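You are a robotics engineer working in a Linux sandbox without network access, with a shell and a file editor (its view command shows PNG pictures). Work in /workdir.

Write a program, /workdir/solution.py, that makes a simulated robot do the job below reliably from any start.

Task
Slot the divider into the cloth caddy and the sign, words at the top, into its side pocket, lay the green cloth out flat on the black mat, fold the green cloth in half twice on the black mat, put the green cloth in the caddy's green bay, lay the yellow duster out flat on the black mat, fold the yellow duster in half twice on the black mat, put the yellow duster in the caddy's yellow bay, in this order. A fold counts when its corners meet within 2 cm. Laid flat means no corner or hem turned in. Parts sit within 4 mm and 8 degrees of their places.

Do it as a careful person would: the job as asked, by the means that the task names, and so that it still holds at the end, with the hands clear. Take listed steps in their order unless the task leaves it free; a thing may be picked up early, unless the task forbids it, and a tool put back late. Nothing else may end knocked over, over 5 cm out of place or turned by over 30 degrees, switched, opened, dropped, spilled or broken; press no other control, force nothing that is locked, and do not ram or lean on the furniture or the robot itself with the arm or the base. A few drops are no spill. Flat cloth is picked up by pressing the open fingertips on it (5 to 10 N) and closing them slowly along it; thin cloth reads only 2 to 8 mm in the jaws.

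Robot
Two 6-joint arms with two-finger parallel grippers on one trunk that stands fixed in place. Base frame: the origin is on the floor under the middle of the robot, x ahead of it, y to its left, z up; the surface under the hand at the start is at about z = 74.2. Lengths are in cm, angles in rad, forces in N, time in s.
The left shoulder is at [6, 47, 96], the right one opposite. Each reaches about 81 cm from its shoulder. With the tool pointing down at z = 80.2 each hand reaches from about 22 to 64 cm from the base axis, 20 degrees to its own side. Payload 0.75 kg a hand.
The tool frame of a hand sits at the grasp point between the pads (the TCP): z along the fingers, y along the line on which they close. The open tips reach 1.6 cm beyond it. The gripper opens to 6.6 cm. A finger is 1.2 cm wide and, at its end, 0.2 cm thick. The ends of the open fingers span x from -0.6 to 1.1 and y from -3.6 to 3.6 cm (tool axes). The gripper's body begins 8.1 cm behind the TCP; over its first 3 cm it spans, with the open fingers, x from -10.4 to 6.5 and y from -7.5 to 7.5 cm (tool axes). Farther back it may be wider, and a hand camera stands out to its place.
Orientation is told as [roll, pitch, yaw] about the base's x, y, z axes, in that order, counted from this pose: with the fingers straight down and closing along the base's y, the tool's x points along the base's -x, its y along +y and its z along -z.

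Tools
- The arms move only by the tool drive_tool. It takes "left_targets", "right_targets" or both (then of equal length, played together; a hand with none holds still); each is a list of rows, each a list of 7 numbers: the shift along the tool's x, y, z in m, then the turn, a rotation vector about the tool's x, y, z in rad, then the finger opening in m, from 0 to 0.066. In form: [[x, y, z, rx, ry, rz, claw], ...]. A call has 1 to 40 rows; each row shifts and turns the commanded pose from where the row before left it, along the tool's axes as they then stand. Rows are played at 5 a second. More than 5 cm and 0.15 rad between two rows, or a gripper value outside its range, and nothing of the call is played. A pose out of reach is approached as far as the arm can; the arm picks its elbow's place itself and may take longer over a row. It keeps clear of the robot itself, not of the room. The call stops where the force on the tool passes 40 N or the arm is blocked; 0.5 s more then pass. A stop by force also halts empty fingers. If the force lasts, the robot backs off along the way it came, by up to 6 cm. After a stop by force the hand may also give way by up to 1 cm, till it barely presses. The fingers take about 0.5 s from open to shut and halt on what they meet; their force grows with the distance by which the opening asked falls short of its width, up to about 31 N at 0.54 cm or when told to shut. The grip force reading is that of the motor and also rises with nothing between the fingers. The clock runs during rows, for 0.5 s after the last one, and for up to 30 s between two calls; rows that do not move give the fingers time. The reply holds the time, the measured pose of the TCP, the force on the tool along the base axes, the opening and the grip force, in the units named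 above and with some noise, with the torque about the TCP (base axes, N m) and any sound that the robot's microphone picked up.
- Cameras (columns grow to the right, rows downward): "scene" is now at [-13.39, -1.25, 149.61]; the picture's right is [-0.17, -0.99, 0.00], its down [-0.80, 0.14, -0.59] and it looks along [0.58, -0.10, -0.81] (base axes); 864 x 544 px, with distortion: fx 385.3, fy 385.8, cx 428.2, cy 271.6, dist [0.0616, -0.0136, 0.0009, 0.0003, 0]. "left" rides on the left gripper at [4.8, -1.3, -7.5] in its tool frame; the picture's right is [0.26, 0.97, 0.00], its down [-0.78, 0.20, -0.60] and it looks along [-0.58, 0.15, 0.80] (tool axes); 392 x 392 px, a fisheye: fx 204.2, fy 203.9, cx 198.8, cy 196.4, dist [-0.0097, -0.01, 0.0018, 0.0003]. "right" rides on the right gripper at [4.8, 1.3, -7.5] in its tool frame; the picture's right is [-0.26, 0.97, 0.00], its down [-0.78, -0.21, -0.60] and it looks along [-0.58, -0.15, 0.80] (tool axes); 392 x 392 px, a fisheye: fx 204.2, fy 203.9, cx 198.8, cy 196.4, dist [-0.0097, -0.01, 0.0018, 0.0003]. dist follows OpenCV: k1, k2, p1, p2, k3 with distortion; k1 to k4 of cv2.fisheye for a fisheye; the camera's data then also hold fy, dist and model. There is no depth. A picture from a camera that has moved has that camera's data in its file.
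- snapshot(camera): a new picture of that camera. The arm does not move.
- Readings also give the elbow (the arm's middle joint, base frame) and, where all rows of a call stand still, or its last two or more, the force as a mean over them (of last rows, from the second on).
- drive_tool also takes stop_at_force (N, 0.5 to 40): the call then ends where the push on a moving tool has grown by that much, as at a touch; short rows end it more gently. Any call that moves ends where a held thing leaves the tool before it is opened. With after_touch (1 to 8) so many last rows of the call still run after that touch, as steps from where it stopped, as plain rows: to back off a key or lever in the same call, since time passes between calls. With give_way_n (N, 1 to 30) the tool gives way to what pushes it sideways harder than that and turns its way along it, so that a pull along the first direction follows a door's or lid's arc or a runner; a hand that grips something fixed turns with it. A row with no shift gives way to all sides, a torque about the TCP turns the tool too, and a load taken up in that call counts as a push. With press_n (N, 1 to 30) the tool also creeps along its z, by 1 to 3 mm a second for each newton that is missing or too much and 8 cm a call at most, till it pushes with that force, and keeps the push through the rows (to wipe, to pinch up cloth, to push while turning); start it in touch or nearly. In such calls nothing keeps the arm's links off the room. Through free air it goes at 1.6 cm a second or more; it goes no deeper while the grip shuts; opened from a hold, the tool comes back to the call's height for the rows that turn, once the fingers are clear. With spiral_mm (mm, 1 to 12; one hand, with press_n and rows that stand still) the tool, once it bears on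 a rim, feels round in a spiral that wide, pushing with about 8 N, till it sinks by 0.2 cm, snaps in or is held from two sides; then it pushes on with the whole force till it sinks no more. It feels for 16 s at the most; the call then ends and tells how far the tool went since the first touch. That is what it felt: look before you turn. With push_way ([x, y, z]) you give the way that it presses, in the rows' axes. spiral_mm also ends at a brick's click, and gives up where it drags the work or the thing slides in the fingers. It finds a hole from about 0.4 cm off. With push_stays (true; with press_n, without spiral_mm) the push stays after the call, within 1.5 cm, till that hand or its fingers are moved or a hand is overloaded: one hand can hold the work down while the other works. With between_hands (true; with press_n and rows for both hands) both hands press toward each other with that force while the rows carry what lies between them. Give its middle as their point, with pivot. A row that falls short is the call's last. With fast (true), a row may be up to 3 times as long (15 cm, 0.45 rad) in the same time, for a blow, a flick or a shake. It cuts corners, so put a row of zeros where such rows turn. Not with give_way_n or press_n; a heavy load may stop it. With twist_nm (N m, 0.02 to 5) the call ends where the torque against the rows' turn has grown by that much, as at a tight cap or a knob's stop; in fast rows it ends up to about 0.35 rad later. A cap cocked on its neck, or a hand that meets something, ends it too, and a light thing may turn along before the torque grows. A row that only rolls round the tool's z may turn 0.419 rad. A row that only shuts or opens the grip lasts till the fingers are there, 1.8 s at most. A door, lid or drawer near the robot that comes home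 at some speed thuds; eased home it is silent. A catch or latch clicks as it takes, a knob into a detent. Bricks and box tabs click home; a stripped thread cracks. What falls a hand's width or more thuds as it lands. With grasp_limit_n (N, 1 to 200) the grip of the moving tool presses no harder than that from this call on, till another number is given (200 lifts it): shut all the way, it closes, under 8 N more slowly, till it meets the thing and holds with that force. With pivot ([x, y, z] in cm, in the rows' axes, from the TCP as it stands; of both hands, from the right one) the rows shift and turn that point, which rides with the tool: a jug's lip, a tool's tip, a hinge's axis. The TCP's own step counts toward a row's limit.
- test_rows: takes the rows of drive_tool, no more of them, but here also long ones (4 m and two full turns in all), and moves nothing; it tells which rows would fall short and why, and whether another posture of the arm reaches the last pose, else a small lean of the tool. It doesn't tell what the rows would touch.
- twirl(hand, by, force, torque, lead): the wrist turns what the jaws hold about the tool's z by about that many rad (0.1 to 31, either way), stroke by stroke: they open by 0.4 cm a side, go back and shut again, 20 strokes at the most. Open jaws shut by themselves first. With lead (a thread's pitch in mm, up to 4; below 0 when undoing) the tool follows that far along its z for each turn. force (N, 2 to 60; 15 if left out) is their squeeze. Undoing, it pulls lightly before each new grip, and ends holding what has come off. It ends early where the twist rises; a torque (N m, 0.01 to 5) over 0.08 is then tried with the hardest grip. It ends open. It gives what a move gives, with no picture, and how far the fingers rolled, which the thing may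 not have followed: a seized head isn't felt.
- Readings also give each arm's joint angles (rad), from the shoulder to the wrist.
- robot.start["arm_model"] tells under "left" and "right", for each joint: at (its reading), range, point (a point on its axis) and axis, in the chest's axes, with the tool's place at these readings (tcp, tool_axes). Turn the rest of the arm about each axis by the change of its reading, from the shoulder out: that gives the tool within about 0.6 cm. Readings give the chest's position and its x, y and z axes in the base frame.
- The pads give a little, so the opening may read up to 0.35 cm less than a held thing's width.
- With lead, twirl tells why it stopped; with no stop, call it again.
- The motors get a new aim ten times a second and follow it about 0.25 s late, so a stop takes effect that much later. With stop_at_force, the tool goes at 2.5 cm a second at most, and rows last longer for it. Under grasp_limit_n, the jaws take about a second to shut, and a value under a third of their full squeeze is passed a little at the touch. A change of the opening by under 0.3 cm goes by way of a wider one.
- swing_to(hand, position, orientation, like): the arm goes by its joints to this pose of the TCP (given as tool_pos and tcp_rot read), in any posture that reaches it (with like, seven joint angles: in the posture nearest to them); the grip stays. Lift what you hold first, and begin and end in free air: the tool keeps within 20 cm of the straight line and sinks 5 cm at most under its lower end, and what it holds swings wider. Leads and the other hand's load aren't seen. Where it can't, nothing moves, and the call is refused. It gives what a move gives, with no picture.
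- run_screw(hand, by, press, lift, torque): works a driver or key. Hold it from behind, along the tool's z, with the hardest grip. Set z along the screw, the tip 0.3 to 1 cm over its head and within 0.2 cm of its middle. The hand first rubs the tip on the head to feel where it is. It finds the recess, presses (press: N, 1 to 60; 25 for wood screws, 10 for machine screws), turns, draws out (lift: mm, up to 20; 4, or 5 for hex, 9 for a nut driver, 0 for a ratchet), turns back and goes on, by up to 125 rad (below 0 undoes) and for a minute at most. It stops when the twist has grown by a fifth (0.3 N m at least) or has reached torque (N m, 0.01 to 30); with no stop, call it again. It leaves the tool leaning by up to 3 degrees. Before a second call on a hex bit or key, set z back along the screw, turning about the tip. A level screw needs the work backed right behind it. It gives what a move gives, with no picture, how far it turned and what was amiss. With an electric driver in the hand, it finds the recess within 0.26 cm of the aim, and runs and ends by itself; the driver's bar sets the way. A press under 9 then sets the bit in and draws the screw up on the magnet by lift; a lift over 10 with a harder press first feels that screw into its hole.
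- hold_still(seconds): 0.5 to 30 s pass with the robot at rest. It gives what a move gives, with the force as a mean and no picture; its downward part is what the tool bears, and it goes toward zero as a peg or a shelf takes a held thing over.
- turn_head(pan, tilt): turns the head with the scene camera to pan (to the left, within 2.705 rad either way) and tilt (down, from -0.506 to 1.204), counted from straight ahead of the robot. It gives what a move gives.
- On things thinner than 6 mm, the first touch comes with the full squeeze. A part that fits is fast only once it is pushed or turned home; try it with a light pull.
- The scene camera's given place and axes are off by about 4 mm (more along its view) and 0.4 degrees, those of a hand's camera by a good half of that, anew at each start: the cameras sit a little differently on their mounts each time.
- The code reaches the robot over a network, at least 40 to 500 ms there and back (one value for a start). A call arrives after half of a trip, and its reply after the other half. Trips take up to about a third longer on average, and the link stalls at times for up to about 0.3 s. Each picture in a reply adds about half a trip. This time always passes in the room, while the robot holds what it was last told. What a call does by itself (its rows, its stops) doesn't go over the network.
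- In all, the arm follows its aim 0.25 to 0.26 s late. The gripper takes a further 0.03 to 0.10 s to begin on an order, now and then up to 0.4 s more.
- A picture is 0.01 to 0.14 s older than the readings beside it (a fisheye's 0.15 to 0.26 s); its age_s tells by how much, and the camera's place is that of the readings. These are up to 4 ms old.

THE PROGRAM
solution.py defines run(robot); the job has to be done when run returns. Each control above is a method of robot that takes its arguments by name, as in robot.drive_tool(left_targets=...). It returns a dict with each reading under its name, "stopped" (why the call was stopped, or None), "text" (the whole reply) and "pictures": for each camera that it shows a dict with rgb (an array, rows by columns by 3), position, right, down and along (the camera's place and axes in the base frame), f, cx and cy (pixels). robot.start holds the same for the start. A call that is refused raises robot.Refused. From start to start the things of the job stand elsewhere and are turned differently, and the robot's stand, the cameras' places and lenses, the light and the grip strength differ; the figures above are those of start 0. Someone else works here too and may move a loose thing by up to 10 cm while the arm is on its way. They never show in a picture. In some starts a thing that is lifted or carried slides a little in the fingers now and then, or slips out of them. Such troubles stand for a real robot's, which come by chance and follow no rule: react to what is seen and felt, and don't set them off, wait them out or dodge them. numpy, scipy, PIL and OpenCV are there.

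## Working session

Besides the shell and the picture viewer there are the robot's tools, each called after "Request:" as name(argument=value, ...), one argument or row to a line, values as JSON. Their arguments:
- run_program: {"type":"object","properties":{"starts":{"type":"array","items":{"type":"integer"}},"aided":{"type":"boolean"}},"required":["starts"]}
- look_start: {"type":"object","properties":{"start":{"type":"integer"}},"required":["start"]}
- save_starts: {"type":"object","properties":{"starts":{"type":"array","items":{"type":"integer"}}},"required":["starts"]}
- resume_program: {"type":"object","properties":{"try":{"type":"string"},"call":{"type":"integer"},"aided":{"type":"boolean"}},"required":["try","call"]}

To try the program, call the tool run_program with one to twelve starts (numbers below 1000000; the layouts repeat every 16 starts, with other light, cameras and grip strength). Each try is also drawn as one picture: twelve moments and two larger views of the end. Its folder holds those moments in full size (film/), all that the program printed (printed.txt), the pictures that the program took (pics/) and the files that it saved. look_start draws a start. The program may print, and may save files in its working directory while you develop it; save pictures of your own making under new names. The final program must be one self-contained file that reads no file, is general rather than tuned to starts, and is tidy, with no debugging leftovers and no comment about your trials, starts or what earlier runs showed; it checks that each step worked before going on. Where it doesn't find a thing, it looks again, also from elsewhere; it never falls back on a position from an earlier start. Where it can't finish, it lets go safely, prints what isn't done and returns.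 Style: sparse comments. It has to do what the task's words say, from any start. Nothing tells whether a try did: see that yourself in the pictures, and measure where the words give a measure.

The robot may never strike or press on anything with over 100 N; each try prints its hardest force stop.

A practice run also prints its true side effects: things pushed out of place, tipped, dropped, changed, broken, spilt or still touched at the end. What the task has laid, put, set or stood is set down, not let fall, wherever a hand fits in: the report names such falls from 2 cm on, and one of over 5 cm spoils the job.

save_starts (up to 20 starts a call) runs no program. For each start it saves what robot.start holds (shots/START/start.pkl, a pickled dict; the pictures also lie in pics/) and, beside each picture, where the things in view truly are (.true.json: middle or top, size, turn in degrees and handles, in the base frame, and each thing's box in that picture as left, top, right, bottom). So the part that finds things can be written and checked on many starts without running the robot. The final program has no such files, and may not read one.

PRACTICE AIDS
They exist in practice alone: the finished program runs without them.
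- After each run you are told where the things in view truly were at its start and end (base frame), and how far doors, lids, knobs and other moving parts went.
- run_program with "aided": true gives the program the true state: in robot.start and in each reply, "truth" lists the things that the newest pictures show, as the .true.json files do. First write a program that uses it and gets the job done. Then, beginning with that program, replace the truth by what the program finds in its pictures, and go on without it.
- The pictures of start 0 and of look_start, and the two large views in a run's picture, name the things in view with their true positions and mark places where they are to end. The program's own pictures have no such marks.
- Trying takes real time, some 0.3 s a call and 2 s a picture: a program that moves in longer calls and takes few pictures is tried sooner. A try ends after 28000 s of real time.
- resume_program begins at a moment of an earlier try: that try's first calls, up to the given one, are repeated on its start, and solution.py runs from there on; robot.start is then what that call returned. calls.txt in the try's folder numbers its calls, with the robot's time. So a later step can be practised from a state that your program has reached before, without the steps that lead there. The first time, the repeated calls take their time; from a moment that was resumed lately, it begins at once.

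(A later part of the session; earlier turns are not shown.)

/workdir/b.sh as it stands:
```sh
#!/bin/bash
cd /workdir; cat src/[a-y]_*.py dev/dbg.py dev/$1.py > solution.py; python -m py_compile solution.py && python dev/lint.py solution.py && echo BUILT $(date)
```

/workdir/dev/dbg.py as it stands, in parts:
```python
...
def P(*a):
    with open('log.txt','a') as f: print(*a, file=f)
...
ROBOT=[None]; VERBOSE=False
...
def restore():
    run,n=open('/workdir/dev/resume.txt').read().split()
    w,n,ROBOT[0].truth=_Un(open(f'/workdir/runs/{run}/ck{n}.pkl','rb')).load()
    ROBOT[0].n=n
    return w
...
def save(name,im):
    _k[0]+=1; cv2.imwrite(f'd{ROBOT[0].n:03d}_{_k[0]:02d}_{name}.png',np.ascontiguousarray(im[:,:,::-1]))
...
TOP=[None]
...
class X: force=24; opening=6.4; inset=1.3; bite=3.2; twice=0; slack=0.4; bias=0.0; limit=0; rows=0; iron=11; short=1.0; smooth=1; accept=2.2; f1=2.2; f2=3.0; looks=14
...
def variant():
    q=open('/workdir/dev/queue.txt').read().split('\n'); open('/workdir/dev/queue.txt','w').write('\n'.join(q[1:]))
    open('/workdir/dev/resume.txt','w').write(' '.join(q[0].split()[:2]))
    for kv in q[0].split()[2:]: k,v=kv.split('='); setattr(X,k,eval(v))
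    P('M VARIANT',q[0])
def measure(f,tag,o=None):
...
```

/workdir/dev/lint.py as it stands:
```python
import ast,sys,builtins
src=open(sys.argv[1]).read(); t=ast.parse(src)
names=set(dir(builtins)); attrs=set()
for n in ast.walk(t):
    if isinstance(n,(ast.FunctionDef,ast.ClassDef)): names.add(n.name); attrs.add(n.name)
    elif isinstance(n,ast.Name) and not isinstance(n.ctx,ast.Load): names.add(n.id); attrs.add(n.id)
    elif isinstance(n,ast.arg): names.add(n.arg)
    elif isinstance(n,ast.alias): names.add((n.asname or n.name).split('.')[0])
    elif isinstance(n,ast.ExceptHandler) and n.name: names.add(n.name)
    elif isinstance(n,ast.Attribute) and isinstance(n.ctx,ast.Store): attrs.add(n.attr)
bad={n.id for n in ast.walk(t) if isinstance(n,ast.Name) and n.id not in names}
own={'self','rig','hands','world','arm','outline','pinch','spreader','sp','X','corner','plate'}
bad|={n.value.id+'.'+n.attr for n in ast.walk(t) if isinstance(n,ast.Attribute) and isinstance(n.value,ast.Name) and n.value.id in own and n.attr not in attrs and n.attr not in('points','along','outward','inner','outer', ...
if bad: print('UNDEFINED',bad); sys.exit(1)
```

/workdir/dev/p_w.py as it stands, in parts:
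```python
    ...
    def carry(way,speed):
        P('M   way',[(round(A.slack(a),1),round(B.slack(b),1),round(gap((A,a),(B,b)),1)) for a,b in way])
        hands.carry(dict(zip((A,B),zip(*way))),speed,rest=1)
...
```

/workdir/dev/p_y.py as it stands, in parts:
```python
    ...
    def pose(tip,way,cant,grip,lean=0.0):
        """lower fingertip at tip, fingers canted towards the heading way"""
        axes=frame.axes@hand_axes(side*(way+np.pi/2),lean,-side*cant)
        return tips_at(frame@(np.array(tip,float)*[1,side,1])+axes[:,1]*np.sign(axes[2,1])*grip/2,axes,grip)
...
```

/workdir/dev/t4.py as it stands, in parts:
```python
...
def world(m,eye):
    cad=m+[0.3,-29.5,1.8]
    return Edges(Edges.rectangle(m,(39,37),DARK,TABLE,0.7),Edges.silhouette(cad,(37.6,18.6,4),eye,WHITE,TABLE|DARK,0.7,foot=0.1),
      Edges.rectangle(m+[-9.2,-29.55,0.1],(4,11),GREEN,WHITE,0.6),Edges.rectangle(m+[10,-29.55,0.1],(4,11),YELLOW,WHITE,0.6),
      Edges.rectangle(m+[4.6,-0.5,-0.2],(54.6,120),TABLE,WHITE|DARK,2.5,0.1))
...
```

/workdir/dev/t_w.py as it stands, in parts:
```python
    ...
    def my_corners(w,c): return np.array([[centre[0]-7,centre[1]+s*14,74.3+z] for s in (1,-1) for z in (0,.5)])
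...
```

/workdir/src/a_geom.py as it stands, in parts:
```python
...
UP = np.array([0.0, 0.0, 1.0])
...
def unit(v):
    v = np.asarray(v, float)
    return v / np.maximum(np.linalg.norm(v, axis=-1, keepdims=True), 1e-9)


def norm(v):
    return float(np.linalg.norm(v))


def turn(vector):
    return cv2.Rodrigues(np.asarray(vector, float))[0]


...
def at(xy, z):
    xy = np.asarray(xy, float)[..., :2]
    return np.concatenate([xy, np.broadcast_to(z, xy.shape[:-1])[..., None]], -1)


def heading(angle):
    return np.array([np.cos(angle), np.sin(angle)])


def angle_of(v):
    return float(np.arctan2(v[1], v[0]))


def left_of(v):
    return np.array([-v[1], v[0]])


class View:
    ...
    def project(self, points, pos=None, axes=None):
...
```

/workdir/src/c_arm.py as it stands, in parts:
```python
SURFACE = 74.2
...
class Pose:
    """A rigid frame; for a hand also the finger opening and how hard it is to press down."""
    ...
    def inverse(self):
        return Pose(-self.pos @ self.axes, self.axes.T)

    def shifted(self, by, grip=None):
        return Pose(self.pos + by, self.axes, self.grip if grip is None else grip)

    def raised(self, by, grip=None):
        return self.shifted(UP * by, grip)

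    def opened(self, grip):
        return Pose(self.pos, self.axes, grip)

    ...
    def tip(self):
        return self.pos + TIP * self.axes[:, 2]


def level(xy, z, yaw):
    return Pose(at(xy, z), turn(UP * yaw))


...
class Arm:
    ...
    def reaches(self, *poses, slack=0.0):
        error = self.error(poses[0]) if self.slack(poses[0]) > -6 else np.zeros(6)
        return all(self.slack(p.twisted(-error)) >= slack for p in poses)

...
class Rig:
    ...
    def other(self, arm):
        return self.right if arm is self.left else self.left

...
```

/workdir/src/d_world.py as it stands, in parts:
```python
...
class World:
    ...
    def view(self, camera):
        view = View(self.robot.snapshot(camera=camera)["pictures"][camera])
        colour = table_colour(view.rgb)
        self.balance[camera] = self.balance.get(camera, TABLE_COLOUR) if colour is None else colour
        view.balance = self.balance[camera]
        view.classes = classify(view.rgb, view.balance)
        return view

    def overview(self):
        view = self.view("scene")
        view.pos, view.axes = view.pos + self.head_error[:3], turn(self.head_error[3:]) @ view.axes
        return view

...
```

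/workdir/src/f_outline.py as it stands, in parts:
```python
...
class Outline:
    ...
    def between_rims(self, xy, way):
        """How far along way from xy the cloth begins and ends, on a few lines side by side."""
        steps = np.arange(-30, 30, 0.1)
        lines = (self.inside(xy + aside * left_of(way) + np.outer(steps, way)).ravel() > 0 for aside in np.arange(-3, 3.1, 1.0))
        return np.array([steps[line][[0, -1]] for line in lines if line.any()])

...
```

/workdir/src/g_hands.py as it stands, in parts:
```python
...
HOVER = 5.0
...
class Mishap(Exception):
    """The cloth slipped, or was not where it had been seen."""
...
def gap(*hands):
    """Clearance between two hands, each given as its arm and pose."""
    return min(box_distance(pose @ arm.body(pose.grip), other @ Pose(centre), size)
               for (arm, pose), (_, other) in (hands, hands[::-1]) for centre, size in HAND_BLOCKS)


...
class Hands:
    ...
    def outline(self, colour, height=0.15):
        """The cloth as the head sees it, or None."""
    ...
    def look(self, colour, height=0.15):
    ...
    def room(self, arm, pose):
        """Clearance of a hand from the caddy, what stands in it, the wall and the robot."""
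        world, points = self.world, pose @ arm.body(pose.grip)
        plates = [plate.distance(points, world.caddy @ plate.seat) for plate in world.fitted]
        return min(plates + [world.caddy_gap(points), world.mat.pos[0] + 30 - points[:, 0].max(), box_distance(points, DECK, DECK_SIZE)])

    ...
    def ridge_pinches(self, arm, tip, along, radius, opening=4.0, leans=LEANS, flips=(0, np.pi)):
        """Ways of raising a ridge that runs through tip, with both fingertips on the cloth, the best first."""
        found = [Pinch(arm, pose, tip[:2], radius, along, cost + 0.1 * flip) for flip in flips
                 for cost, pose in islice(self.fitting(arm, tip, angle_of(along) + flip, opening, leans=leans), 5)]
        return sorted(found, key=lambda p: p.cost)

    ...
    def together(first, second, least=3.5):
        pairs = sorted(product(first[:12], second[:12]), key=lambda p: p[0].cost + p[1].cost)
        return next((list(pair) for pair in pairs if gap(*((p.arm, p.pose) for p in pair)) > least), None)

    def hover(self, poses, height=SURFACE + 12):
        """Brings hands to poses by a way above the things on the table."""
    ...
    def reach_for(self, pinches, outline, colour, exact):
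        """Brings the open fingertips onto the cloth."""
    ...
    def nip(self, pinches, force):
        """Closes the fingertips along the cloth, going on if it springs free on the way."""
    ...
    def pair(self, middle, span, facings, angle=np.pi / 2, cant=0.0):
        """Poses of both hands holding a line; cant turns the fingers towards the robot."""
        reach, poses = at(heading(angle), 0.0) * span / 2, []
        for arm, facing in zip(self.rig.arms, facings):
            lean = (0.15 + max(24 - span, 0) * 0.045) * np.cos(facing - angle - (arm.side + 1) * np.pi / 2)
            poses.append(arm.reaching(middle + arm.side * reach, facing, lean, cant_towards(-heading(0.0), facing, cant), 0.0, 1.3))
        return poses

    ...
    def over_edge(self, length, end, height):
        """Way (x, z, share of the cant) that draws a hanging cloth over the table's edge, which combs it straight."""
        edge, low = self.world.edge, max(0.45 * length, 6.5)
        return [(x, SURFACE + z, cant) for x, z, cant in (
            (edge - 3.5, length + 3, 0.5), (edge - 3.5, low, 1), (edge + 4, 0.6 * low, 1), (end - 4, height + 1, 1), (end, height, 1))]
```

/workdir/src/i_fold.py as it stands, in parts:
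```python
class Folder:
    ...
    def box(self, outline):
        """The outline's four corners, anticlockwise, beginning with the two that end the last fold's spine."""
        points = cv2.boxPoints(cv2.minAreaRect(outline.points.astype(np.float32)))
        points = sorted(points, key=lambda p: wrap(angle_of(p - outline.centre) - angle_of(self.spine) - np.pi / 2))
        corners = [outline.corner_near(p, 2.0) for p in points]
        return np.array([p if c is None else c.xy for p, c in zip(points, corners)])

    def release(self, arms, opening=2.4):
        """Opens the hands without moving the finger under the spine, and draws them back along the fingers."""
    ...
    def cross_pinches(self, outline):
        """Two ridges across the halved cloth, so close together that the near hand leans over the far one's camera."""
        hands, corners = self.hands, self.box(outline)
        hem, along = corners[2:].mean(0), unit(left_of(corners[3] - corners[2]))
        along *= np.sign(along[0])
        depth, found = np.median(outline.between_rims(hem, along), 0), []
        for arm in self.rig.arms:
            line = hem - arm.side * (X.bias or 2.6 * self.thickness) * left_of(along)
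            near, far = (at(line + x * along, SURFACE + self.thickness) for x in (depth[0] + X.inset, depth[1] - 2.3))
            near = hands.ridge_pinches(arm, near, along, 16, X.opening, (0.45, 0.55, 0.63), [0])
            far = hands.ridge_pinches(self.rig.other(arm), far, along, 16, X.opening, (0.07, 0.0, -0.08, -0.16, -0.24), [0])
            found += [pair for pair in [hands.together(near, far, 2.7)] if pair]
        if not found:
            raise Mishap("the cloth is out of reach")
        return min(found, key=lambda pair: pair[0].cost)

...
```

View /workdir/v/a.png

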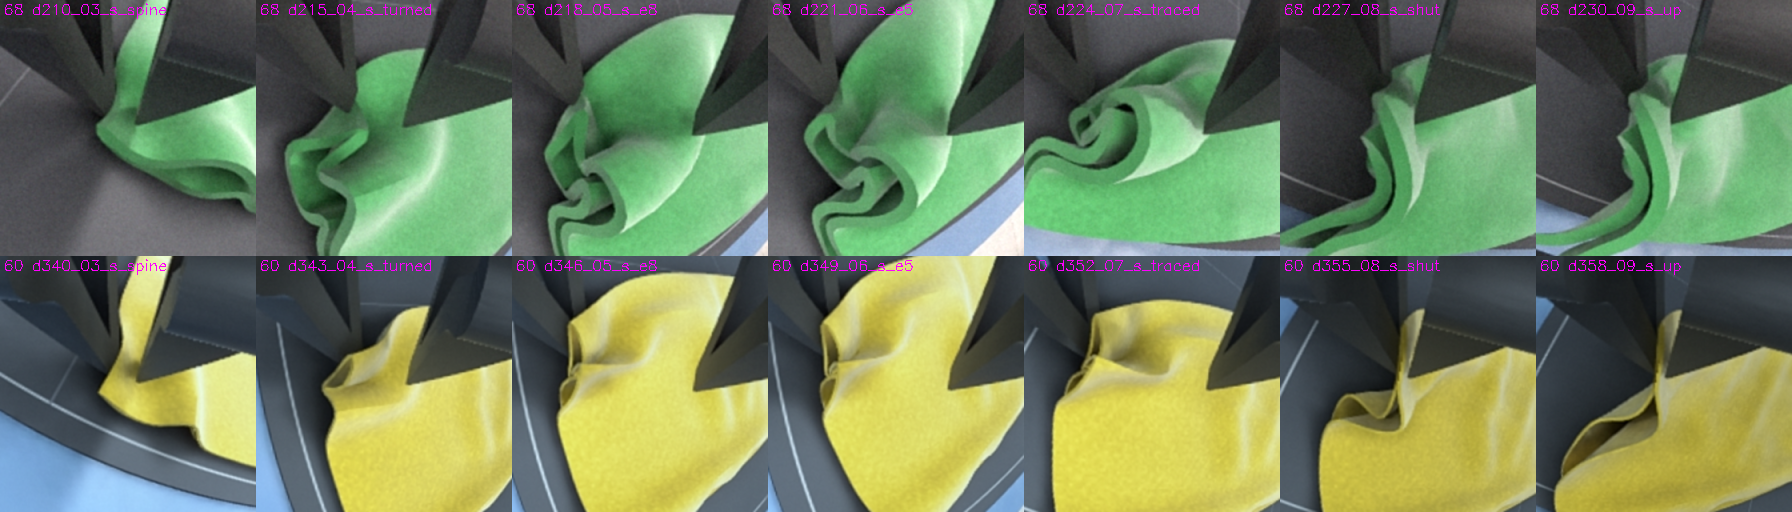

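```bash
cd /workdir && for r in runs/05*; do echo == $r; grep '^M . f1\|^M . f2 \|^M . stow\|lifted\|hung\|THIN' $r/log.txt | sed 's/  */ /g' | cut -c1-160; done 2>/dev/null | head -150; ls dev
```

```text
== runs/050_start74
M g f1 200 t376 WORST 1.7 [-0.6 -0.4 1.1] [-0.1 -0.2 1.7] box [15.2 28.3] at [-16.2 2.2]
M lifted [0.6, 0.86]
M hung [0.4, 0.72]
M g f2 220 t418 XY 3.3 3d 3.4 [-1.7 -1.2 0.5] [-1.8 -2.8 0.7] [-1. -1.7 2.6] box [15.9 16. ] at [-16. 7.9]
M g f2 227 t431 XY 3.3 3d 3.4 [-1.7 -1.2 0.5] [-1.8 -2.8 0.7] [-1. -1.7 2.6] box [15.8 16. ] at [-16. 7.9]
M g f2 234 t443 XY 3.3 3d 3.4 [-1.7 -1.2 0.5] [-1.8 -2.8 0.7] [-1. -1.7 2.6] box [15.8 16. ] at [-16. 7.9]
M g stow 251 t475 XY 2.2 3d 3.0 [-0.6 1.5 0.9] [-2.1 0.6 0.9] [-1.4 0.3 2.6] box [14.4 15.2] at [3.1 6.7]
M g stow 253 t478 XY 2.2 3d 3.0 [-0.6 1.5 0.9] [-2.1 0.6 0.9] [-1.4 0.3 2.6] box None at [3.1 6.7]
== runs/050_start75
== runs/050_start76
M g f1 235 t421 WORST 1.2 [0.9 0.6 0.6] [-0.9 0.6 0.1] box [14.9 28.6] at [-16.7 2.2]
M lifted [0.78, 0.86]
M hung [0.73, 0.84]
M g f2 259 t465 XY 2.2 3d 2.2 [-0.8 0.1 0.5] [0.9 1.2 1.3] [-0.7 -0.3 1.6] box [15. 15.3] at [-16.1 7.8]
M g stow 277 t498 XY 2.8 3d 2.8 [0.2 0.4 0.9] [ 0.9 -1.1 1.5] [-1.2 0.8 1.7] box [15. 15.6] at [2.5 7.4]
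M g stow 279 t502 XY 2.8 3d 2.8 [0.2 0.4 0.9] [ 0.9 -1.1 1.5] [-1.2 0.8 1.7] box None at [2.5 7.4]
== runs/050_start77
M y f1 171 t312 WORST 0.8 [0.2 0.3 0.3] [0.6 0.3 0.5] box [14.4 28.1] at [-16.2 0.6]
M THIN [0.31, 0.37]
M lifted [0.31, 0.37]
M hung [0.27, 0.37]
M y f2 196 t369 XY 3.4 3d 3.4 [ 2. -2.8 0.1] [ 0.2 -2.2 0.4] [ 1.3 -1.6 0.4] box [14.8 15.5] at [-15.5 -5. ]
M y f2 201 t377 XY 3.4 3d 3.4 [ 2. -2.8 0.1] [ 0.2 -2.2 0.4] [ 1.3 -1.6 0.4] box [14.8 15.5] at [-15.5 -5. ]
M y f2 206 t385 XY 3.4 3d 3.4 [ 2. -2.8 0.1] [ 0.2 -2.2 0.4] [ 1.3 -1.6 0.4] box [14.8 15.5] at [-15.5 -5. ]
M y f2 211 t392 XY 3.4 3d 3.4 [ 2. -2.8 0.1] [ 0.2 -2.2 0.4] [ 1.3 -1.6 0.4] box [14.8 15.5] at [-15.5 -5. ]
== runs/050_start78
M g f1 212 t381 WORST 0.6 [-0.2 0. 0.6] [-0.2 0.1 0.5] box [15.1 28.2] at [-17.1 1.5]
M lifted [0.7, 0.94]
M hung [0.63, 0.89]
M g f2 237 t433 XY 4.6 3d 4.6 [1.4 0.6 0.3] [-1.2 -1. 0.3] [-1.4 -3.1 0.6] box [15.6 15.8] at [-17.3 6.8]
M g stow 256 t467 XY 4.9 3d 5.1 [-3.2 2.9 0.3] [-3. 2.8 0.9] [-3.7 3.2 1.3] box [14.6 15.9] at [3.1 7. ]
== runs/050_start79
== runs/050_start80
M g f1 186 t296 WORST 1.1 [-0.8 -0.1 0.8] [-0.5 0.1 0.6] box [14.9 28.3] at [-16.8 2. ]
M lifted [0.67, 0.8]
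M hung [0.54, 0.71]
M g f2 208 t342 XY 3.5 3d 3.6 [-2.2 -2.1 1. ] [ 0.1 -1.3 1.4] [0.6 0. 2. ] box [14.6 16.8] at [-16.7 7. ]
M g stow 226 t373 XY 2.7 3d 4.2 [-1.3 -0.9 2.1] [ 0. -1.2 2.3] [-2.4 0. 3.4] box [13.4 14.9] at [-0.3 8.2]
== runs/050_start81
== runs/050_start82
M g f1 181 t387 WORST 1.2 [-0.4 -0.3 1.1] [-0.4 -0.3 0.8] box [14.6 28.2] at [-17.1 0.6]
M lifted [0.91, 0.84]
M hung [0.73, 0.8]
M g f2 204 t437 XY 2.6 3d 2.8 [-1.4 1.2 0.9] [-0.6 2.5 1.2] [-0.2 1.4 2.2] box [15.8 16.1] at [-17. -4.6]
M g stow 223 t477 XY 3.1 3d 3.2 [-1. 1.2 0.9] [-1. -0.9 1.1] [-0.4 -1.8 1.8] box [15. 16.5] at [-8.3 3.5]
== runs/050_start83
M y f1 243 t448 WORST 1.6 [0.7 0.6 1.3] [-0.2 0.5 0.5] box [14.2 28.2] at [-16.2 1.7]
M THIN [0.16, 0.31]
M lifted [0.16, 0.31]
M hung [0.16, 0.31]
M y f2 266 t497 XY 1.4 3d 2.0 [ 1. -0.4 0.7] [-0.4 -0.3 1.3] [ 1. -0.1 1.7] box [14.2 15.1] at [-15.5 -3.8]
M y f2 271 t504 XY 1.4 3d 2.0 [ 1. -0.4 0.7] [-0.4 -0.3 1.3] [ 1. -0.1 1.7] box [14.2 15. ] at [-15.5 -3.8]
M y f2 276 t511 XY 1.4 3d 2.0 [ 1. -0.4 0.7] [-0.4 -0.3 1.3] [ 1. -0.1 1.7] box [14.2 15.1] at [-15.5 -3.8]
M y f2 281 t518 XY 1.4 3d 2.0 [ 1. -0.4 0.7] [-0.4 -0.3 1.3] [ 1. -0.1 1.7] box [14.2 15.1] at [-15.5 -3.8]
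== runs/050_start84
M g f1 173 t317 WORST 1.2 [-0.2 0.2 1.2] [-0.3 0.5 0.5] box [14.8 28.3] at [-16.7 2.4]
M g f2 201 t368 XY 25.0 3d 25.1 [-1.1 24.9 0. ] [-0.3 0.5 0.5] [-1.3 25. 1.2] box [14.8 25.3] at [-16.8 2.1]
== runs/050_start85
== runs/051_start68
M g f1 201 t326 WORST 0.8 [-0.3 -0.3 0.7] [-0.2 -0.1 0.6] box [15.2 28.1] at [-16. -1.6]
M g f2 244 t383 XY 2.2 3d 3.5 [-0.9 0.8 0.9] [1.2 0.3 1. ] [0. 0.6 3.4] box [14.4 15.2] at [-16.1 0.7]
== runs/052_start60
M y f1 330 t632 WORST 1.9 [-0.3 1.1 0.9] [-0.5 1.8 0.4] box [14.2 28.1] at [-13.2 2.9]
== runs/053_start68
M g f1 201 t326 WORST 0.8 [-0.3 -0.3 0.7] [-0.2 -0.1 0.6] box [15.2 28.1] at [-16. -1.6]
== runs/054_start68
M g f1 201 t326 WORST 0.8 [-0.3 -0.3 0.7] [-0.2 -0.1 0.6] box [15.2 28.1] at [-16. -1.6]
== runs/055_start60
M y f1 330 t632 WORST 1.9 [-0.3 1.1 0.9] [-0.5 1.8 0.4] box [14.2 28.1] at [-13.2 2.9]
M y f2 376 t693 XY 25.8 3d 25.8 [-10.4 -18.5 0. ] [ -5.6 -25.2 1. ] [-13.1 -14. 1.7] box [15.7 24.4] at [-17.1 7.6]
== runs/056_start68
== runs/057_start60
== runs/058_start68
== runs/059_start60
calib.pkl
dbg.py
e.py
ed.py
f2.py
f3.py
lint.py
looks.py
m.py
mock.py
old
p_c.py
p_calib.py
p_contact.py
p_e.py
p_h.py
p_look.py
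p_o.py
p_plates.py
p_play.py
p_r.py
p_s.py
p_t.py
p_u.py
p_v.py
p_w.py
p_x.py
p_y.py
q.sh
queue.txt
r.sh
resume.txt
s.sh
t1.py
t10.py
t11.py
t12.py
t2.py
t3.py
t4.py
t5.py
t6.py
t7.py
t8.py
t9.py
t_bar.py
t_bar2.py
t_bar3.py
t_c.py
t_edge.py
t_f.py
t_f2.py
t_k.py
t_m.py
t_q.py
t_s.py
t_s2.py
t_u.py
t_w.py
t_x.py
util.py
x.py
x2.py
x3.py
x4.py
x5.py
```

```bash
cd /workdir && cat > dev/x6.py <<'E'
import json,sys,glob,numpy as np
np.set_printoptions(precision=1,suppress=True,linewidth=200)
for r in sorted(sum((glob.glob('/workdir/runs/%s_*'%a) for a in sys.argv[1].split(',')),[])):
    try: R=[json.loads(l) for l in open(r+'/rec.jsonl')]
    except: continue
    for i,d in enumerate(R):
        if d['tag']=='nip2':
            seq={}
            for e in R[i:i+4]: seq.setdefault(e['tag'],e)
            if 'f2' not in seq or 'hang2' not in seq: continue
            c=np.array(seq['f2']['c']); k=np.argsort(c[:,2]); print(r[-11:],d['colour'])
            f1=[e for e in R[:i] if e['tag']=='f1']
            for e in f1[-1:]+list(seq.values()):
                c=np.array(e['c'])[k]; t=np.array(e['tips']); print('  %-6s'%e['tag'],*(c-[0,0,74.2]),'tips',*(t-[0,0,74.2]),e['w'])
E
python dev/x6.py 050; ls runs/050_start78 | head -80
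```

```text
050_start74 g
  f1     [32.4  9.3  1.4] [33.   9.8  0.3] [ 31.7 -17.6   0.3] [ 31.6 -17.8   2. ] tips [37.2 35.6 19.6] [ 36.8 -36.4  18.8] [4.52, 4.46]
  nip2   [31.4  6.8  1. ] [32.3  7.8  0.3] [ 31.3 -14.8   0.3] [ 31.1 -14.7   1.9] tips [32.3 -4.1  2.3] [43.3 -5.2  2.5] [0.6, 0.86]
  hang2  [21.2  3.   3.9] [20.9  2.2  2.7] [20.6  0.8  3.4] [18.5  2.2  5.1] tips [20.8  1.7 15.6] [21.4 -9.2 15.5] [0.4, 0.72]
  laid2  [33.5  3.   0.6] [31.9  1.9  1.1] [31.7  0.3  1.4] [32.7  1.6  3.2] tips [43.6  1.5  1.8] [44.  -9.2  1.9] [0.4, 0.72]
  f2     [33.5  3.   0.6] [31.8  1.9  1.1] [31.7  0.2  1.3] [32.5  1.4  3.2] tips [36.7 36.2 19. ] [ 37.2 -36.   19.2] [4.5, 4.46]
050_start76 g
  f1     [31.3  9.6  1.1] [30.4  9.   0.5] [ 30.2 -17.7   0.7] [ 31.1 -18.3   0.6] tips [36.1 35.9 19.4] [ 36.2 -36.   18.9] [4.51, 4.48]
  nip2   [32.2  7.4  1.1] [31.3  6.9  0.5] [ 29.5 -13.7   0.8] [ 30.3 -14.9   0.6] tips [31.2 -4.3  2.9] [41.4 -5.4  2.6] [0.78, 0.86]
  hang2  [21.9  0.9  3.3] [20.   1.3  3. ] [19.1  2.8  6.4] [18.6  1.   3.9] tips [20.1  1.4 16. ] [20.3 -9.2 15.7] [0.73, 0.84]
  laid2  [31.9  1.1  0.3] [31.1  1.2  0.8] [32.9  2.4  1.6] [31.2  0.8  1.9] tips [42.8  1.3  2.2] [42.9 -9.2  2.1] [0.73, 0.86]
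  f2     [31.5  1.   0.3] [30.7  1.1  0.8] [32.4  2.2  1.6] [30.8  0.7  1.9] tips [36.  36.1 19. ] [ 36.4 -36.   19.5] [4.43, 4.46]
050_start77 y
  f1     [31.6 17.9  0.1] [31.8 -9.2  0.6] [31.2 -9.5  0.1] [31.8 18.2  0.4] tips [36.5 35.6 19.2] [ 37.  -35.9  19.2] [4.52, 4.52]
  nip2   [31.5 15.3  0.1] [31.  -6.3  0.5] [30.9 -7.6  0.1] [31.4 15.1  0.3] tips [42.1  5.   2. ] [31.3  4.2  2.3] [0.37, 0.31]
  hang2  [20.7  0.6  3.1] [21.6 -2.1  4.7] [20.5 -1.8  3.2] [19.9 -0.8  4.4] tips [20.6  9.4 15.5] [20.2 -1.5 15.6] [0.37, 0.27]
  laid2  [31.5  0.4  0.5] [33.6 -2.4  0.4] [31.8 -1.7  0.8] [32.7 -1.1  0.6] tips [43.5  9.3  1.6] [43.1 -1.3  1.7] [0.37, 0.27]
  f2     [31.4  0.5  0.5] [33.4 -2.3  0.6] [31.6 -1.7  0.9] [32.7 -1.1  0.9] tips [36.6 35.9 19.2] [ 36.3 -36.   19.3] [4.49, 4.45]
050_start78 g
  f1     [30.1  8.7  0.9] [ 31.3 -18.6   0.8] [30.3  8.7  0.3] [ 31.5 -18.7   0.3] tips [36.4 36.2 18.7] [ 36.2 -36.3  19.4] [4.58, 4.51]
  nip2   [30.9  6.6  0.9] [ 29.4 -14.5   0.7] [31.   6.6  0.3] [ 30.2 -16.2   0.3] tips [31.4 -4.9  2.8] [41.4 -6.4  2.9] [0.7, 0.94]
  hang2  [20.2  1.6  2.8] [19.5  0.8  4.6] [20.   0.6  1.6] [20.1 -1.9  2.1] tips [19.8  1.6 15.2] [20.3 -9.2 15.8] [0.63, 0.89]
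  laid2  [31.3  1.2  0.8] [33.1  1.9  0.9] [30.1  0.1  1.2] [30.  -2.   1.4] tips [42.8  1.3  1.8] [43.4 -9.3  2.1] [0.63, 0.88]
  f2     [30.9  1.2  0.8] [32.3  1.8  1.1] [29.7  0.2  1.1] [29.5 -1.9  1.4] tips [36.1 36.1 18.9] [ 36.4 -35.9  19.2] [4.43, 4.48]
050_start80 g
  f1     [30.7  9.2  1.1] [31.5  9.3  0.3] [ 30.8 -18.2   0.4] [ 30.3 -18.1   1. ] tips [36.2 36.  19.1] [ 36.1 -36.   19.3] [4.49, 4.48]
  nip2   [30.8  7.1  1. ] [32.   7.7  0.3] [ 29.8 -14.9   0.4] [ 29.3 -14.6   1. ] tips [31.4 -4.4  2.1] [41.7 -6.3  2.3] [0.67, 0.8]
  hang2  [21.1  1.8  3. ] [19.8 -0.4  1.4] [19.9  0.5  4. ] [18.2  2.1  5.9] tips [20.4  1.5 15.4] [20.9 -9.6 15.7] [0.54, 0.71]
  laid2  [31.3  1.4  0.3] [29.2 -0.8  1.3] [31.5  0.1  1.6] [32.   1.4  2.3] tips [42.7  1.4  1.8] [43.1 -9.4  2.1] [0.54, 0.71]
  f2     [31.3  1.5  0.3] [29.1 -0.6  1.3] [31.4  0.2  1.7] [31.9  1.5  2.3] tips [35.8 35.8 18.8] [ 36.4 -36.   19.3] [4.42, 4.43]
050_start82 g
  f1     [31.3 -9.7  1.1] [31.7 -9.4  0.3] [30.8 18.1  0.3] [30.4 17.8  1.4] tips [36.2 36.2 19.1] [ 37.1 -36.   19.3] [4.51, 4.51]
  nip2   [31.2 -6.8  1. ] [31.9 -7.2  0.3] [30.1 14.8  0.3] [29.8 14.5  1.4] tips [42.1  6.2  3. ] [31.7  4.2  2.9] [0.84, 0.91]
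  hang2  [20.1 -2.9  3.7] [19.1 -1.7  2.5] [19.6 -0.2  3.8] [18.1 -1.4  5.2] tips [20.8  9.3 15.6] [20.9 -1.4 15.8] [0.8, 0.73]
  laid2  [32.8 -2.5  0.3] [31.3 -1.3  1.2] [32.1  0.1  1.5] [32.6 -1.1  2.5] tips [43.7  9.5  2.1] [43.7 -1.3  1.9] [0.8, 0.7]
  f2     [31.6 -2.3  0.3] [30.2 -1.1  1.2] [31.   0.2  1.5] [31.4 -0.9  2.5] tips [36.7 36.1 19.2] [ 37.  -35.9  19.4] [4.41, 4.38]
050_start83 y
  f1     [31.2 -8.3  0.6] [31.9 18.   0.3] [31.4 -8.8  0.1] [32.6 18.6  1.6] tips [36.9 35.9 19.2] [ 36.9 -36.2  19.3] [4.47, 4.5]
  nip2   [32.2 -5.7  0.9] [30.5 14.6  0.4] [32.9 -7.2  0.1] [30.9 14.9  1.5] tips [42.8  5.6  2.3] [31.6  4.5  2.9] [0.31, 0.16]
  hang2  [22.8 -0.3  3.8] [21.4 -1.1  4.7] [21.  -1.3  2.4] [18.7 -1.2  4.8] tips [21.   9.1 15.9] [20.5 -1.6 15.9] [0.31, 0.16]
  laid2  [32.  -0.3  0.5] [32.8 -0.7  1.2] [31.5 -0.6  1.9] [32.7 -0.4  2.1] tips [43.9  9.   2.1] [43.5 -1.5  2. ] [0.31, 0.16]
  f2     [32.1 -0.4  0.3] [33.1 -0.8  1. ] [31.7 -0.7  1.6] [33.1 -0.5  2. ] tips [36.9 35.6 19.6] [ 36.5 -36.3  19.2] [4.47, 4.42]
calls.txt
ck104.pkl
ck123.pkl
ck136.pkl
ck140.pkl
ck160.pkl
ck171.pkl
ck189.pkl
ck212.pkl
ck237.pkl
ck258.pkl
ck273.pkl
ck285.pkl
ck78.pkl
ck88.pkl
d036_01_held.png
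d039_02_held.png
d045_03_held.png
d061_04_held.png
d064_05_held.png
d072_06_held.png
d078_07_look.png
d080_08_aim.png
d088_09_look.png
d090_10_aim.png
d104_11_look.png
d108_12_aim.png
d123_13_look.png
d125_14_aim.png
d126_15_aim.png
d136_16_look.png
d140_17_look.png
d142_18_aim.png
d143_19_aim.png
d160_20_look.png
d171_21_look.png
d173_22_aim.png
d174_23_aim.png
d189_24_look.png
d191_25_aim.png
d192_26_aim.png
d205_27_nip1.png
d209_28_laid1.png
d212_29_look.png
d215_30_aim.png
d216_31_aim.png
d230_32_nip2.png
d232_33_hang2.png
d234_34_laid2.png
d237_35_look.png
d239_36_above.png
d241_37_aim.png
d246_38_re1.png
d248_39_re2.png
d251_40_hang3.png
d253_41_laid3.png
d256_42_above.png
d258_43_look.png
d273_44_look.png
d275_45_aim.png
d285_46_look.png
d287_47_aim.png
film
film.png
h078_look.pkl
h088_look.pkl
h104_look.pkl
h123_look.pkl
h136_look.pkl
h140_look.pkl
h160_look.pkl
h171_look.pkl
h189_look.pkl
h212_look.pkl
h237_look.pkl
h239_above.pkl
h246_re1right.pkl
h248_re2right.pkl
h256_above.pkl
h258_look.pkl
```

```bash
cd /workdir && python - <<'E'
import glob,cv2,numpy as np
rows=[]
for s in (74,76,78,80):
    r=[]
    for t in ('nip2','hang2','laid2','above'):
        f=sorted(glob.glob(f'runs/050_start{s}/d*_{t}.png'))[0]; im=cv2.imread(f)
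        if t!='above': im=im[110:290,40:220] if t!='hang2' else im[140:320,40:220]
        r.append(cv2.resize(im,(400,400),interpolation=cv2.INTER_CUBIC))
    rows.append(np.hstack(r))
cv2.imwrite('v/a.png',np.vstack(rows))
E
```

```text
(no output)
```

View /workdir/v/a.png

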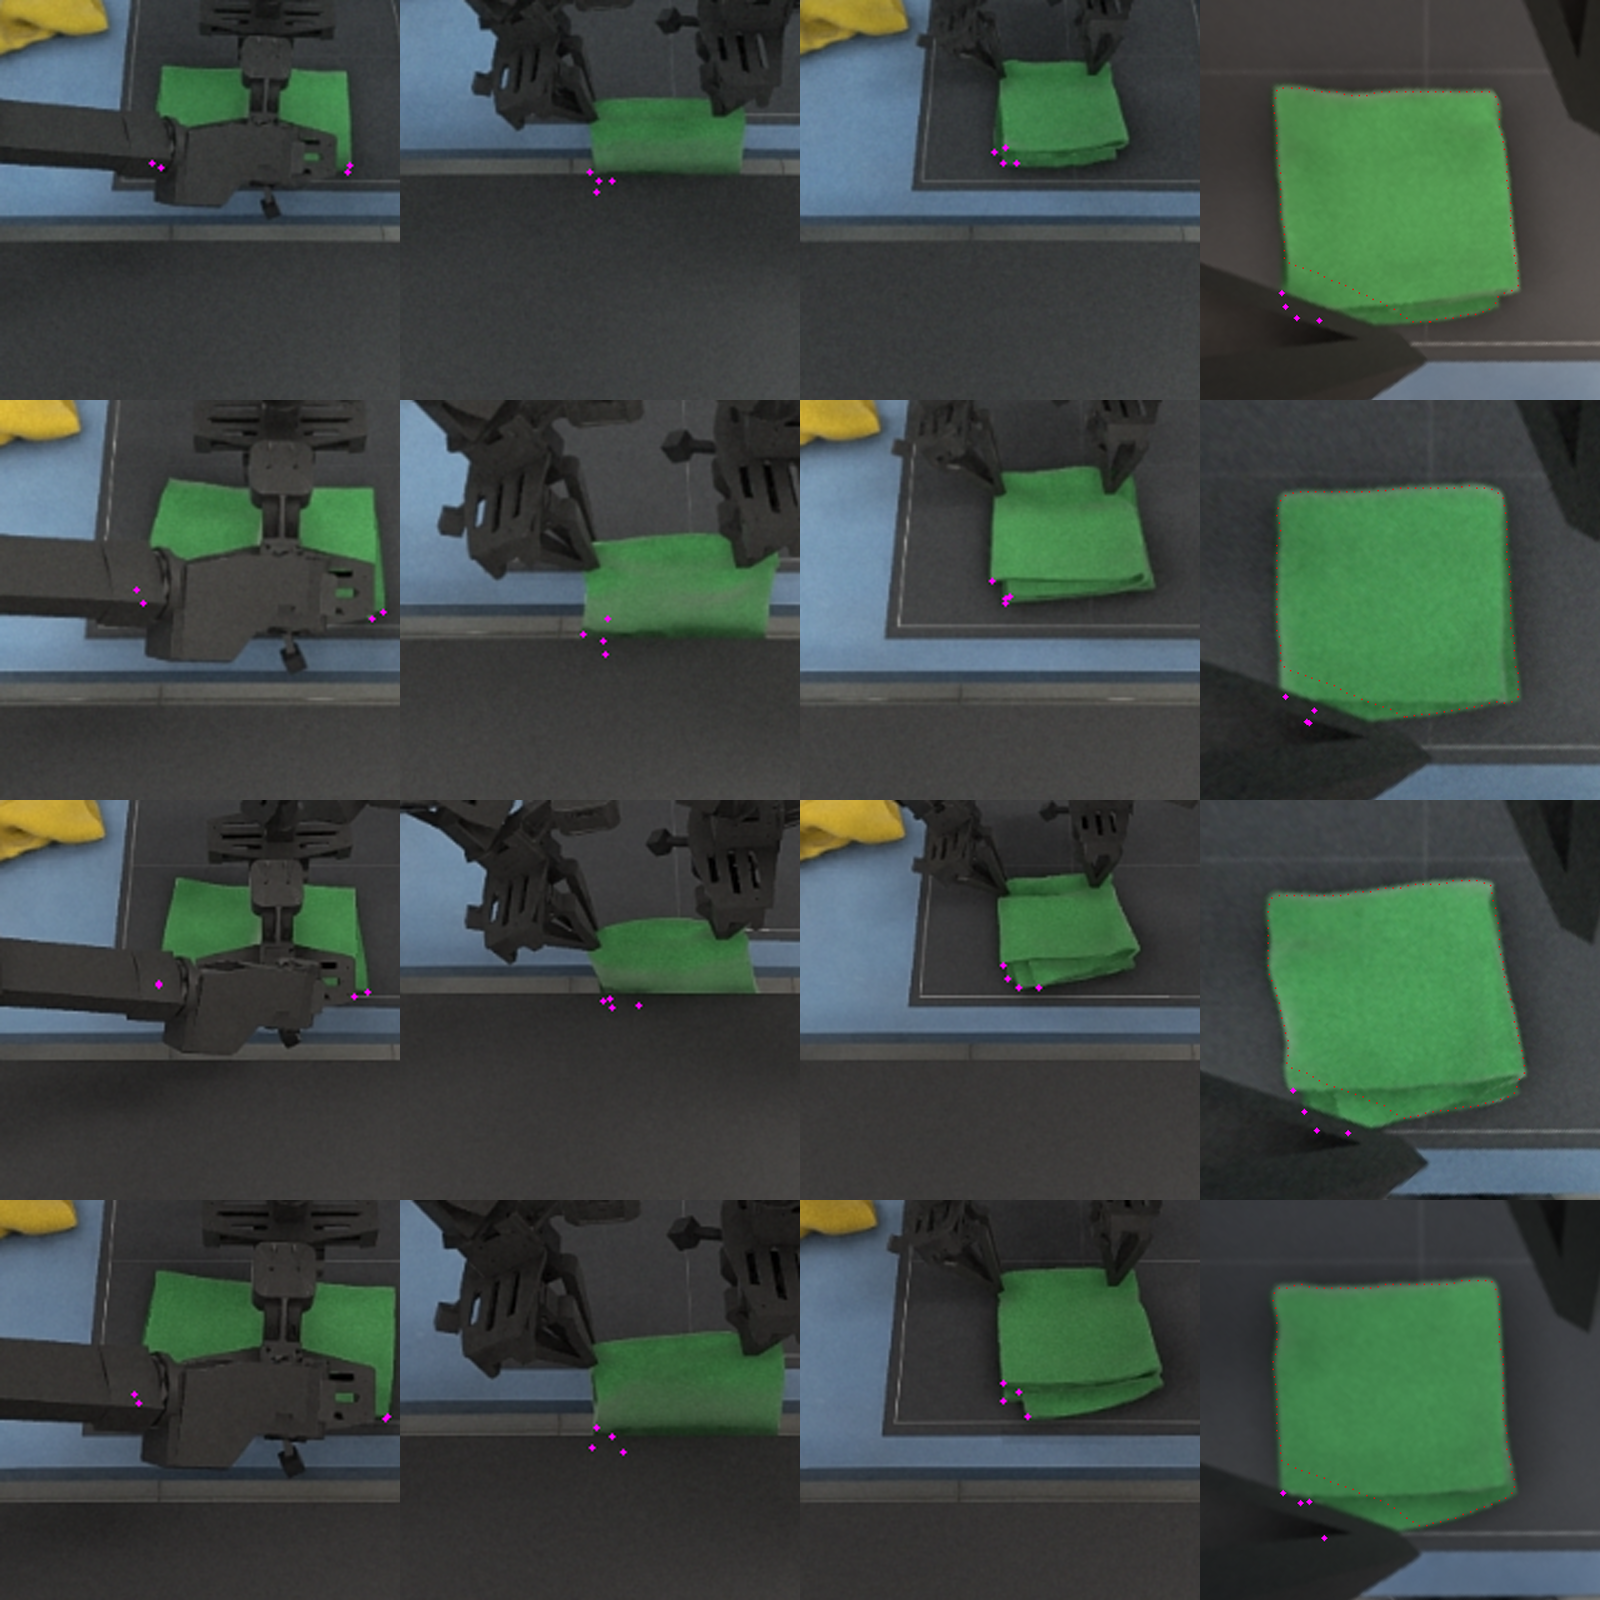

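```bash
cd /workdir && cat > dev/p_z.py <<'E'
X.far=2.3; X.slk=0.7; X.sq=0.0; X.gap=2.7; X.pics=1
def zs(f,tag):
    f.world.overview(); f.world.last=None; c=my_corners(f.world,f.colour)[f.order]
    P('M  ',tag,ROBOT[0].n,'w',[a.width for a in f.pair],*np.round(c-[0,0,74.2],1),'tips',*[np.round(a.pose.tip-[0,0,74.2],1) for a in f.pair],'span %.1f'%f.hands.span()); return c
def shot(f,arm,tag,r=110):
    if not X.pics: return
    v=f.world.view(arm.name); c=v.project(arm.read.tip).astype(int); save('s_'+tag,cv2.resize(v.rgb[max(c[1]-r-20,0):c[1]+r-20,c[0]-r:c[0]+r][::-1,::-1],(320,320),interpolation=cv2.INTER_CUBIC))
def head(f,tag,at_=(36,0,78.),r=55):
    v=f.world.overview(); f.world.last=None; c=v.project(np.array(at_)).astype(int); save('s_'+tag,cv2.resize(v.rgb[c[1]-r:c[1]+r,c[0]-r:c[0]+r],(320,320),interpolation=cv2.INTER_CUBIC))
def cross_pinches(self, outline):
        hands, corners = self.hands, self.box(outline)
        hem, along = corners[2:].mean(0), unit(left_of(corners[3] - corners[2]))
        along *= np.sign(along[0])
        depth, found = np.median(outline.between_rims(hem, along), 0), []
        for arm in self.rig.arms:
            line = hem - arm.side * (X.bias or 2.6 * self.thickness) * left_of(along)
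            near, far = (at(line + x * along, SURFACE + self.thickness) for x in (depth[0] + X.inset, depth[1] - X.far))
            near = hands.ridge_pinches(arm, near, along, 16, X.opening, (0.45, 0.55, 0.63), [0])
            far = hands.ridge_pinches(self.rig.other(arm), far, along, 16, X.opening, (0.07, 0.0, -0.08, -0.16, -0.24), [0])
            found += [pair for pair in [hands.together(near, far, X.gap)] if pair]
        if not found:
            raise Mishap("the cloth is out of reach")
        return min(found, key=lambda pair: pair[0].cost)
def fold_w(self,outline):
        hands, length = self.hands, self.side / 2 - 1.5
        near, far = pinches = cross_pinches(self,outline); self.pair=(near.arm,far.arm)
        c=my_corners(self.world,self.colour); k=np.argsort(-near.arm.side*c[:,1]); self.order=sorted(k[:2],key=lambda i:-c[i,2])+sorted(k[2:],key=lambda i:c[i,2])
        P('M   leans',[round(float(np.arcsin(p.pose.axes[0,2])),2) for p in pinches],'gap',round(gap(*((p.arm,p.pose) for p in pinches)),1),'tips',*[np.round(p.pose.tip[:2],1) for p in pinches])
        zs(self,'start')
        hands.hover({near.arm: near.pose.shifted(at(-2.9 * near.along, HOVER)), far.arm: far.pose.raised(HOVER)})
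        hands.reach_for(pinches, outline, self.colour, True); zs(self,'touch')
        hands.nip(pinches, X.force); zs(self,'nip'); shot(self,near.arm,'nip'); shot(self,far.arm,'nipfar')
        for p in pinches: hands.held[p.arm]=p
        a,b=near.arm.pose.tip,far.arm.pose.tip
        grips={p.arm:max(p.arm.width-X.sq,0.0) if X.sq else 0.0 for p in pinches}
        span=min(norm(a-b),norm(near.pose.tip-far.pose.tip))-X.slk
        start = level((near.pose.tip + far.pose.tip) / 2, near.pose.tip[2], angle_of(near.along))
        shrink=(norm(near.pose.tip-far.pose.tip)-span)/2
        holds, yaw = {p.arm: (start.inverse() @ p.pose).shifted([s*shrink,0,0]) for p,s in zip(pinches,(1,-1))}, -near.arm.side * np.pi / 2
        def carried(frames):
            return {arm: [(frame @ hold).opened(grips[arm]) for frame in frames] for arm, hold in holds.items()}
        way = hands.over_edge(length, self.spreader.near + length + 1.0, 1.3 + 2 * self.thickness)
        for cant, y in product((0.45, 0.35, 0.25, 0.15, 0.0), (-4, -2, 0, 2, 4)):
            frames = [Pose([x, y, z], turn([0, share * (cant if x > 35 else 0.45), 0]) @ turn(UP * yaw)) for x, z, share in way]
            if all(arm.reaches(*path[-2:], slack=0.3) and hands.room(arm, path[-1]) > 1 for arm, path in carried(frames).items()):
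                break
        lifted = start.raised(length + 3 - self.thickness)
        turning = [level(start.pos + share ** 2 * (frames[0].pos - start.pos), lifted.pos[2], start.yaw + share * (yaw - start.yaw))
                   for share in (0.2, 0.4, 0.6, 0.8)]
        hands.carry(carried([start.raised(2.5),lifted]), 10, rest=3); zs(self,'lifted'); shot(self,near.arm,'lifted'); shot(self,far.arm,'liftedfar')
        hands.carry(carried([*turning, frames[0]]), 12, rest=3); zs(self,'hang'); shot(self,near.arm,'hang')
        hands.carry(carried(frames[1:]), 10, rest=1); zs(self,'laid')
        self.release(self.rig.arms)
        self.spine = heading(0.0)
@guarded
def run(robot):
    variant(); f=restore(); TOP[0]=f; h=f.hands; colour=f.colour
    o=h.look(colour,0.15+f.thickness); measure(f,'f1',o)
    fold_w(f,o)
    o=h.look(colour,0.15+2*f.thickness); measure(f,'f2',o); head(f,'end',at(o.centre,75.),45)
E
./b.sh p_z; cat > dev/queue.txt <<'E'
036_start68 200 inset=1.3 slk=0.7 gap=2.7
036_start68 200 inset=2.5 far=1.3 slk=0.7 gap=2.5
036_start68 200 inset=2.5 far=1.3 slk=0.7 sq=0.15 gap=2.5
E
```

```text
BUILT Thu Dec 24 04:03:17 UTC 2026
```

Request:
resume_program(
  try="036_start68",
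  call=200,
  aided=true,
)

```text
start 68: the program ran to its end; ended at 375 s after 34 calls; force stops 0; side effects: none; picture: runs/077_start68/film.png
truly, at the start (base frame, cm): red divider middle [50.3, -5.5, 76.7], turned -102.0 degrees; white sign middle [47.7, -19.6, 77.7], turned -121.0 degrees; green cloth middle [38.2, 26.6, 76.8], its own corners [[44.0, 34.7, 75.1], [35.5, 30.0, 74.3], [30.8, 21.4, 74.3], [45.0, 33.8, 75.9]], 20% lying open; black mat top [47.7, -6.5, 74.2], turned -90.0 degrees; caddy's green bay top [38.4, -36.0, 74.4], turned -90.0 degrees; yellow duster middle [56.7, 24.0, 75.5], its own corners [[58.2, 31.0, 74.1], [60.7, 19.9, 74.1], [59.5, 19.0, 77.2], [52.8, 35.1, 74.2]], 31% lying open; caddy's yellow bay top [57.6, -36.0, 74.4], turned -90.0 degrees; cloth caddy middle [48.0, -37.0, 76.0], turned -90.0 degrees
truly, at the end (base frame, cm): red divider middle [48.1, -36.1, 76.9], turned -90.0 degrees; white sign middle [48.0, -46.5, 77.9], turned -180.0 degrees; green cloth middle [38.7, -5.4, 75.5], its own corners [[32.3, 1.0, 76.0], [32.5, 1.3, 74.5], [30.8, 0.3, 75.3], [32.0, 0.2, 75.7]], 27% lying open; black mat top [47.7, -6.5, 74.2], turned -90.0 degrees; caddy's green bay top [38.4, -36.1, 74.4], turned -90.0 degrees; yellow duster middle [56.7, 24.0, 75.5], its own corners [[58.2, 31.0, 74.1], [60.7, 19.9, 74.1], [59.5, 19.0, 77.2], [52.8, 35.1, 74.2]], 31% lying open; caddy's yellow bay top [57.6, -36.1, 74.4], turned -90.0 degrees; cloth caddy middle [48.0, -37.1, 76.0], turned -90.0 degrees
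```

Request:
resume_program(
  try="036_start68",
  call=200,
  aided=true,
)

```text
start 68: the program ran to its end; ended at 371 s after 32 calls; force stops 0; side effects: none; picture: runs/078_start68/film.png
truly, at the start (base frame, cm): red divider middle [50.3, -5.5, 76.7], turned -102.0 degrees; white sign middle [47.7, -19.6, 77.7], turned -121.0 degrees; green cloth middle [38.2, 26.6, 76.8], its own corners [[44.0, 34.7, 75.1], [35.5, 30.0, 74.3], [30.8, 21.4, 74.3], [45.0, 33.8, 75.9]], 20% lying open; black mat top [47.7, -6.5, 74.2], turned -90.0 degrees; caddy's green bay top [38.4, -36.0, 74.4], turned -90.0 degrees; yellow duster middle [56.7, 24.0, 75.5], its own corners [[58.2, 31.0, 74.1], [60.7, 19.9, 74.1], [59.5, 19.0, 77.2], [52.8, 35.1, 74.2]], 31% lying open; caddy's yellow bay top [57.6, -36.0, 74.4], turned -90.0 degrees; cloth caddy middle [48.0, -37.0, 76.0], turned -90.0 degrees
truly, at the end (base frame, cm): red divider middle [48.1, -36.1, 76.9], turned -90.0 degrees; white sign middle [48.0, -46.5, 77.9], turned -180.0 degrees; green cloth middle [38.0, -4.3, 75.4], its own corners [[31.6, 1.7, 76.1], [31.5, 2.4, 74.5], [29.2, 1.0, 75.3], [31.1, 0.8, 75.7]], 28% lying open; black mat top [47.7, -6.5, 74.2], turned -90.0 degrees; caddy's green bay top [38.4, -36.1, 74.4], turned -90.0 degrees; yellow duster middle [56.7, 24.0, 75.5], its own corners [[58.2, 31.0, 74.1], [60.7, 19.9, 74.1], [59.5, 19.0, 77.2], [52.8, 35.1, 74.2]], 31% lying open; caddy's yellow bay top [57.6, -36.1, 74.4], turned -90.0 degrees; cloth caddy middle [48.0, -37.1, 76.0], turned -90.0 degrees
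```

Request:
resume_program(
  try="036_start68",
  call=200,
  aided=true,
)

```text
start 68: the program ran to its end; ended at 376 s after 36 calls; force stops 0; side effects: none; picture: runs/079_start68/film.png
truly, at the start (base frame, cm): red divider middle [50.3, -5.5, 76.7], turned -102.0 degrees; white sign middle [47.7, -19.6, 77.7], turned -121.0 degrees; green cloth middle [38.2, 26.6, 76.8], its own corners [[44.0, 34.7, 75.1], [35.5, 30.0, 74.3], [30.8, 21.4, 74.3], [45.0, 33.8, 75.9]], 20% lying open; black mat top [47.7, -6.5, 74.2], turned -90.0 degrees; caddy's green bay top [38.4, -36.0, 74.4], turned -90.0 degrees; yellow duster middle [56.7, 24.0, 75.5], its own corners [[58.2, 31.0, 74.1], [60.7, 19.9, 74.1], [59.5, 19.0, 77.2], [52.8, 35.1, 74.2]], 31% lying open; caddy's yellow bay top [57.6, -36.0, 74.4], turned -90.0 degrees; cloth caddy middle [48.0, -37.0, 76.0], turned -90.0 degrees
truly, at the end (base frame, cm): red divider middle [48.1, -36.1, 76.9], turned -90.0 degrees; white sign middle [48.0, -46.5, 77.9], turned -180.0 degrees; green cloth middle [38.6, -4.2, 75.4], its own corners [[32.9, 2.7, 76.0], [32.2, 2.2, 74.5], [30.7, 1.5, 75.5], [32.8, 2.5, 75.5]], 27% lying open; black mat top [47.7, -6.5, 74.2], turned -90.0 degrees; caddy's green bay top [38.4, -36.1, 74.4], turned -90.0 degrees; yellow duster middle [56.7, 24.0, 75.5], its own corners [[58.2, 31.0, 74.1], [60.7, 19.9, 74.1], [59.5, 19.0, 77.2], [52.8, 35.1, 74.2]], 31% lying open; caddy's yellow bay top [57.6, -36.1, 74.4], turned -90.0 degrees; cloth caddy middle [48.0, -37.1, 76.0], turned -90.0 degrees
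```

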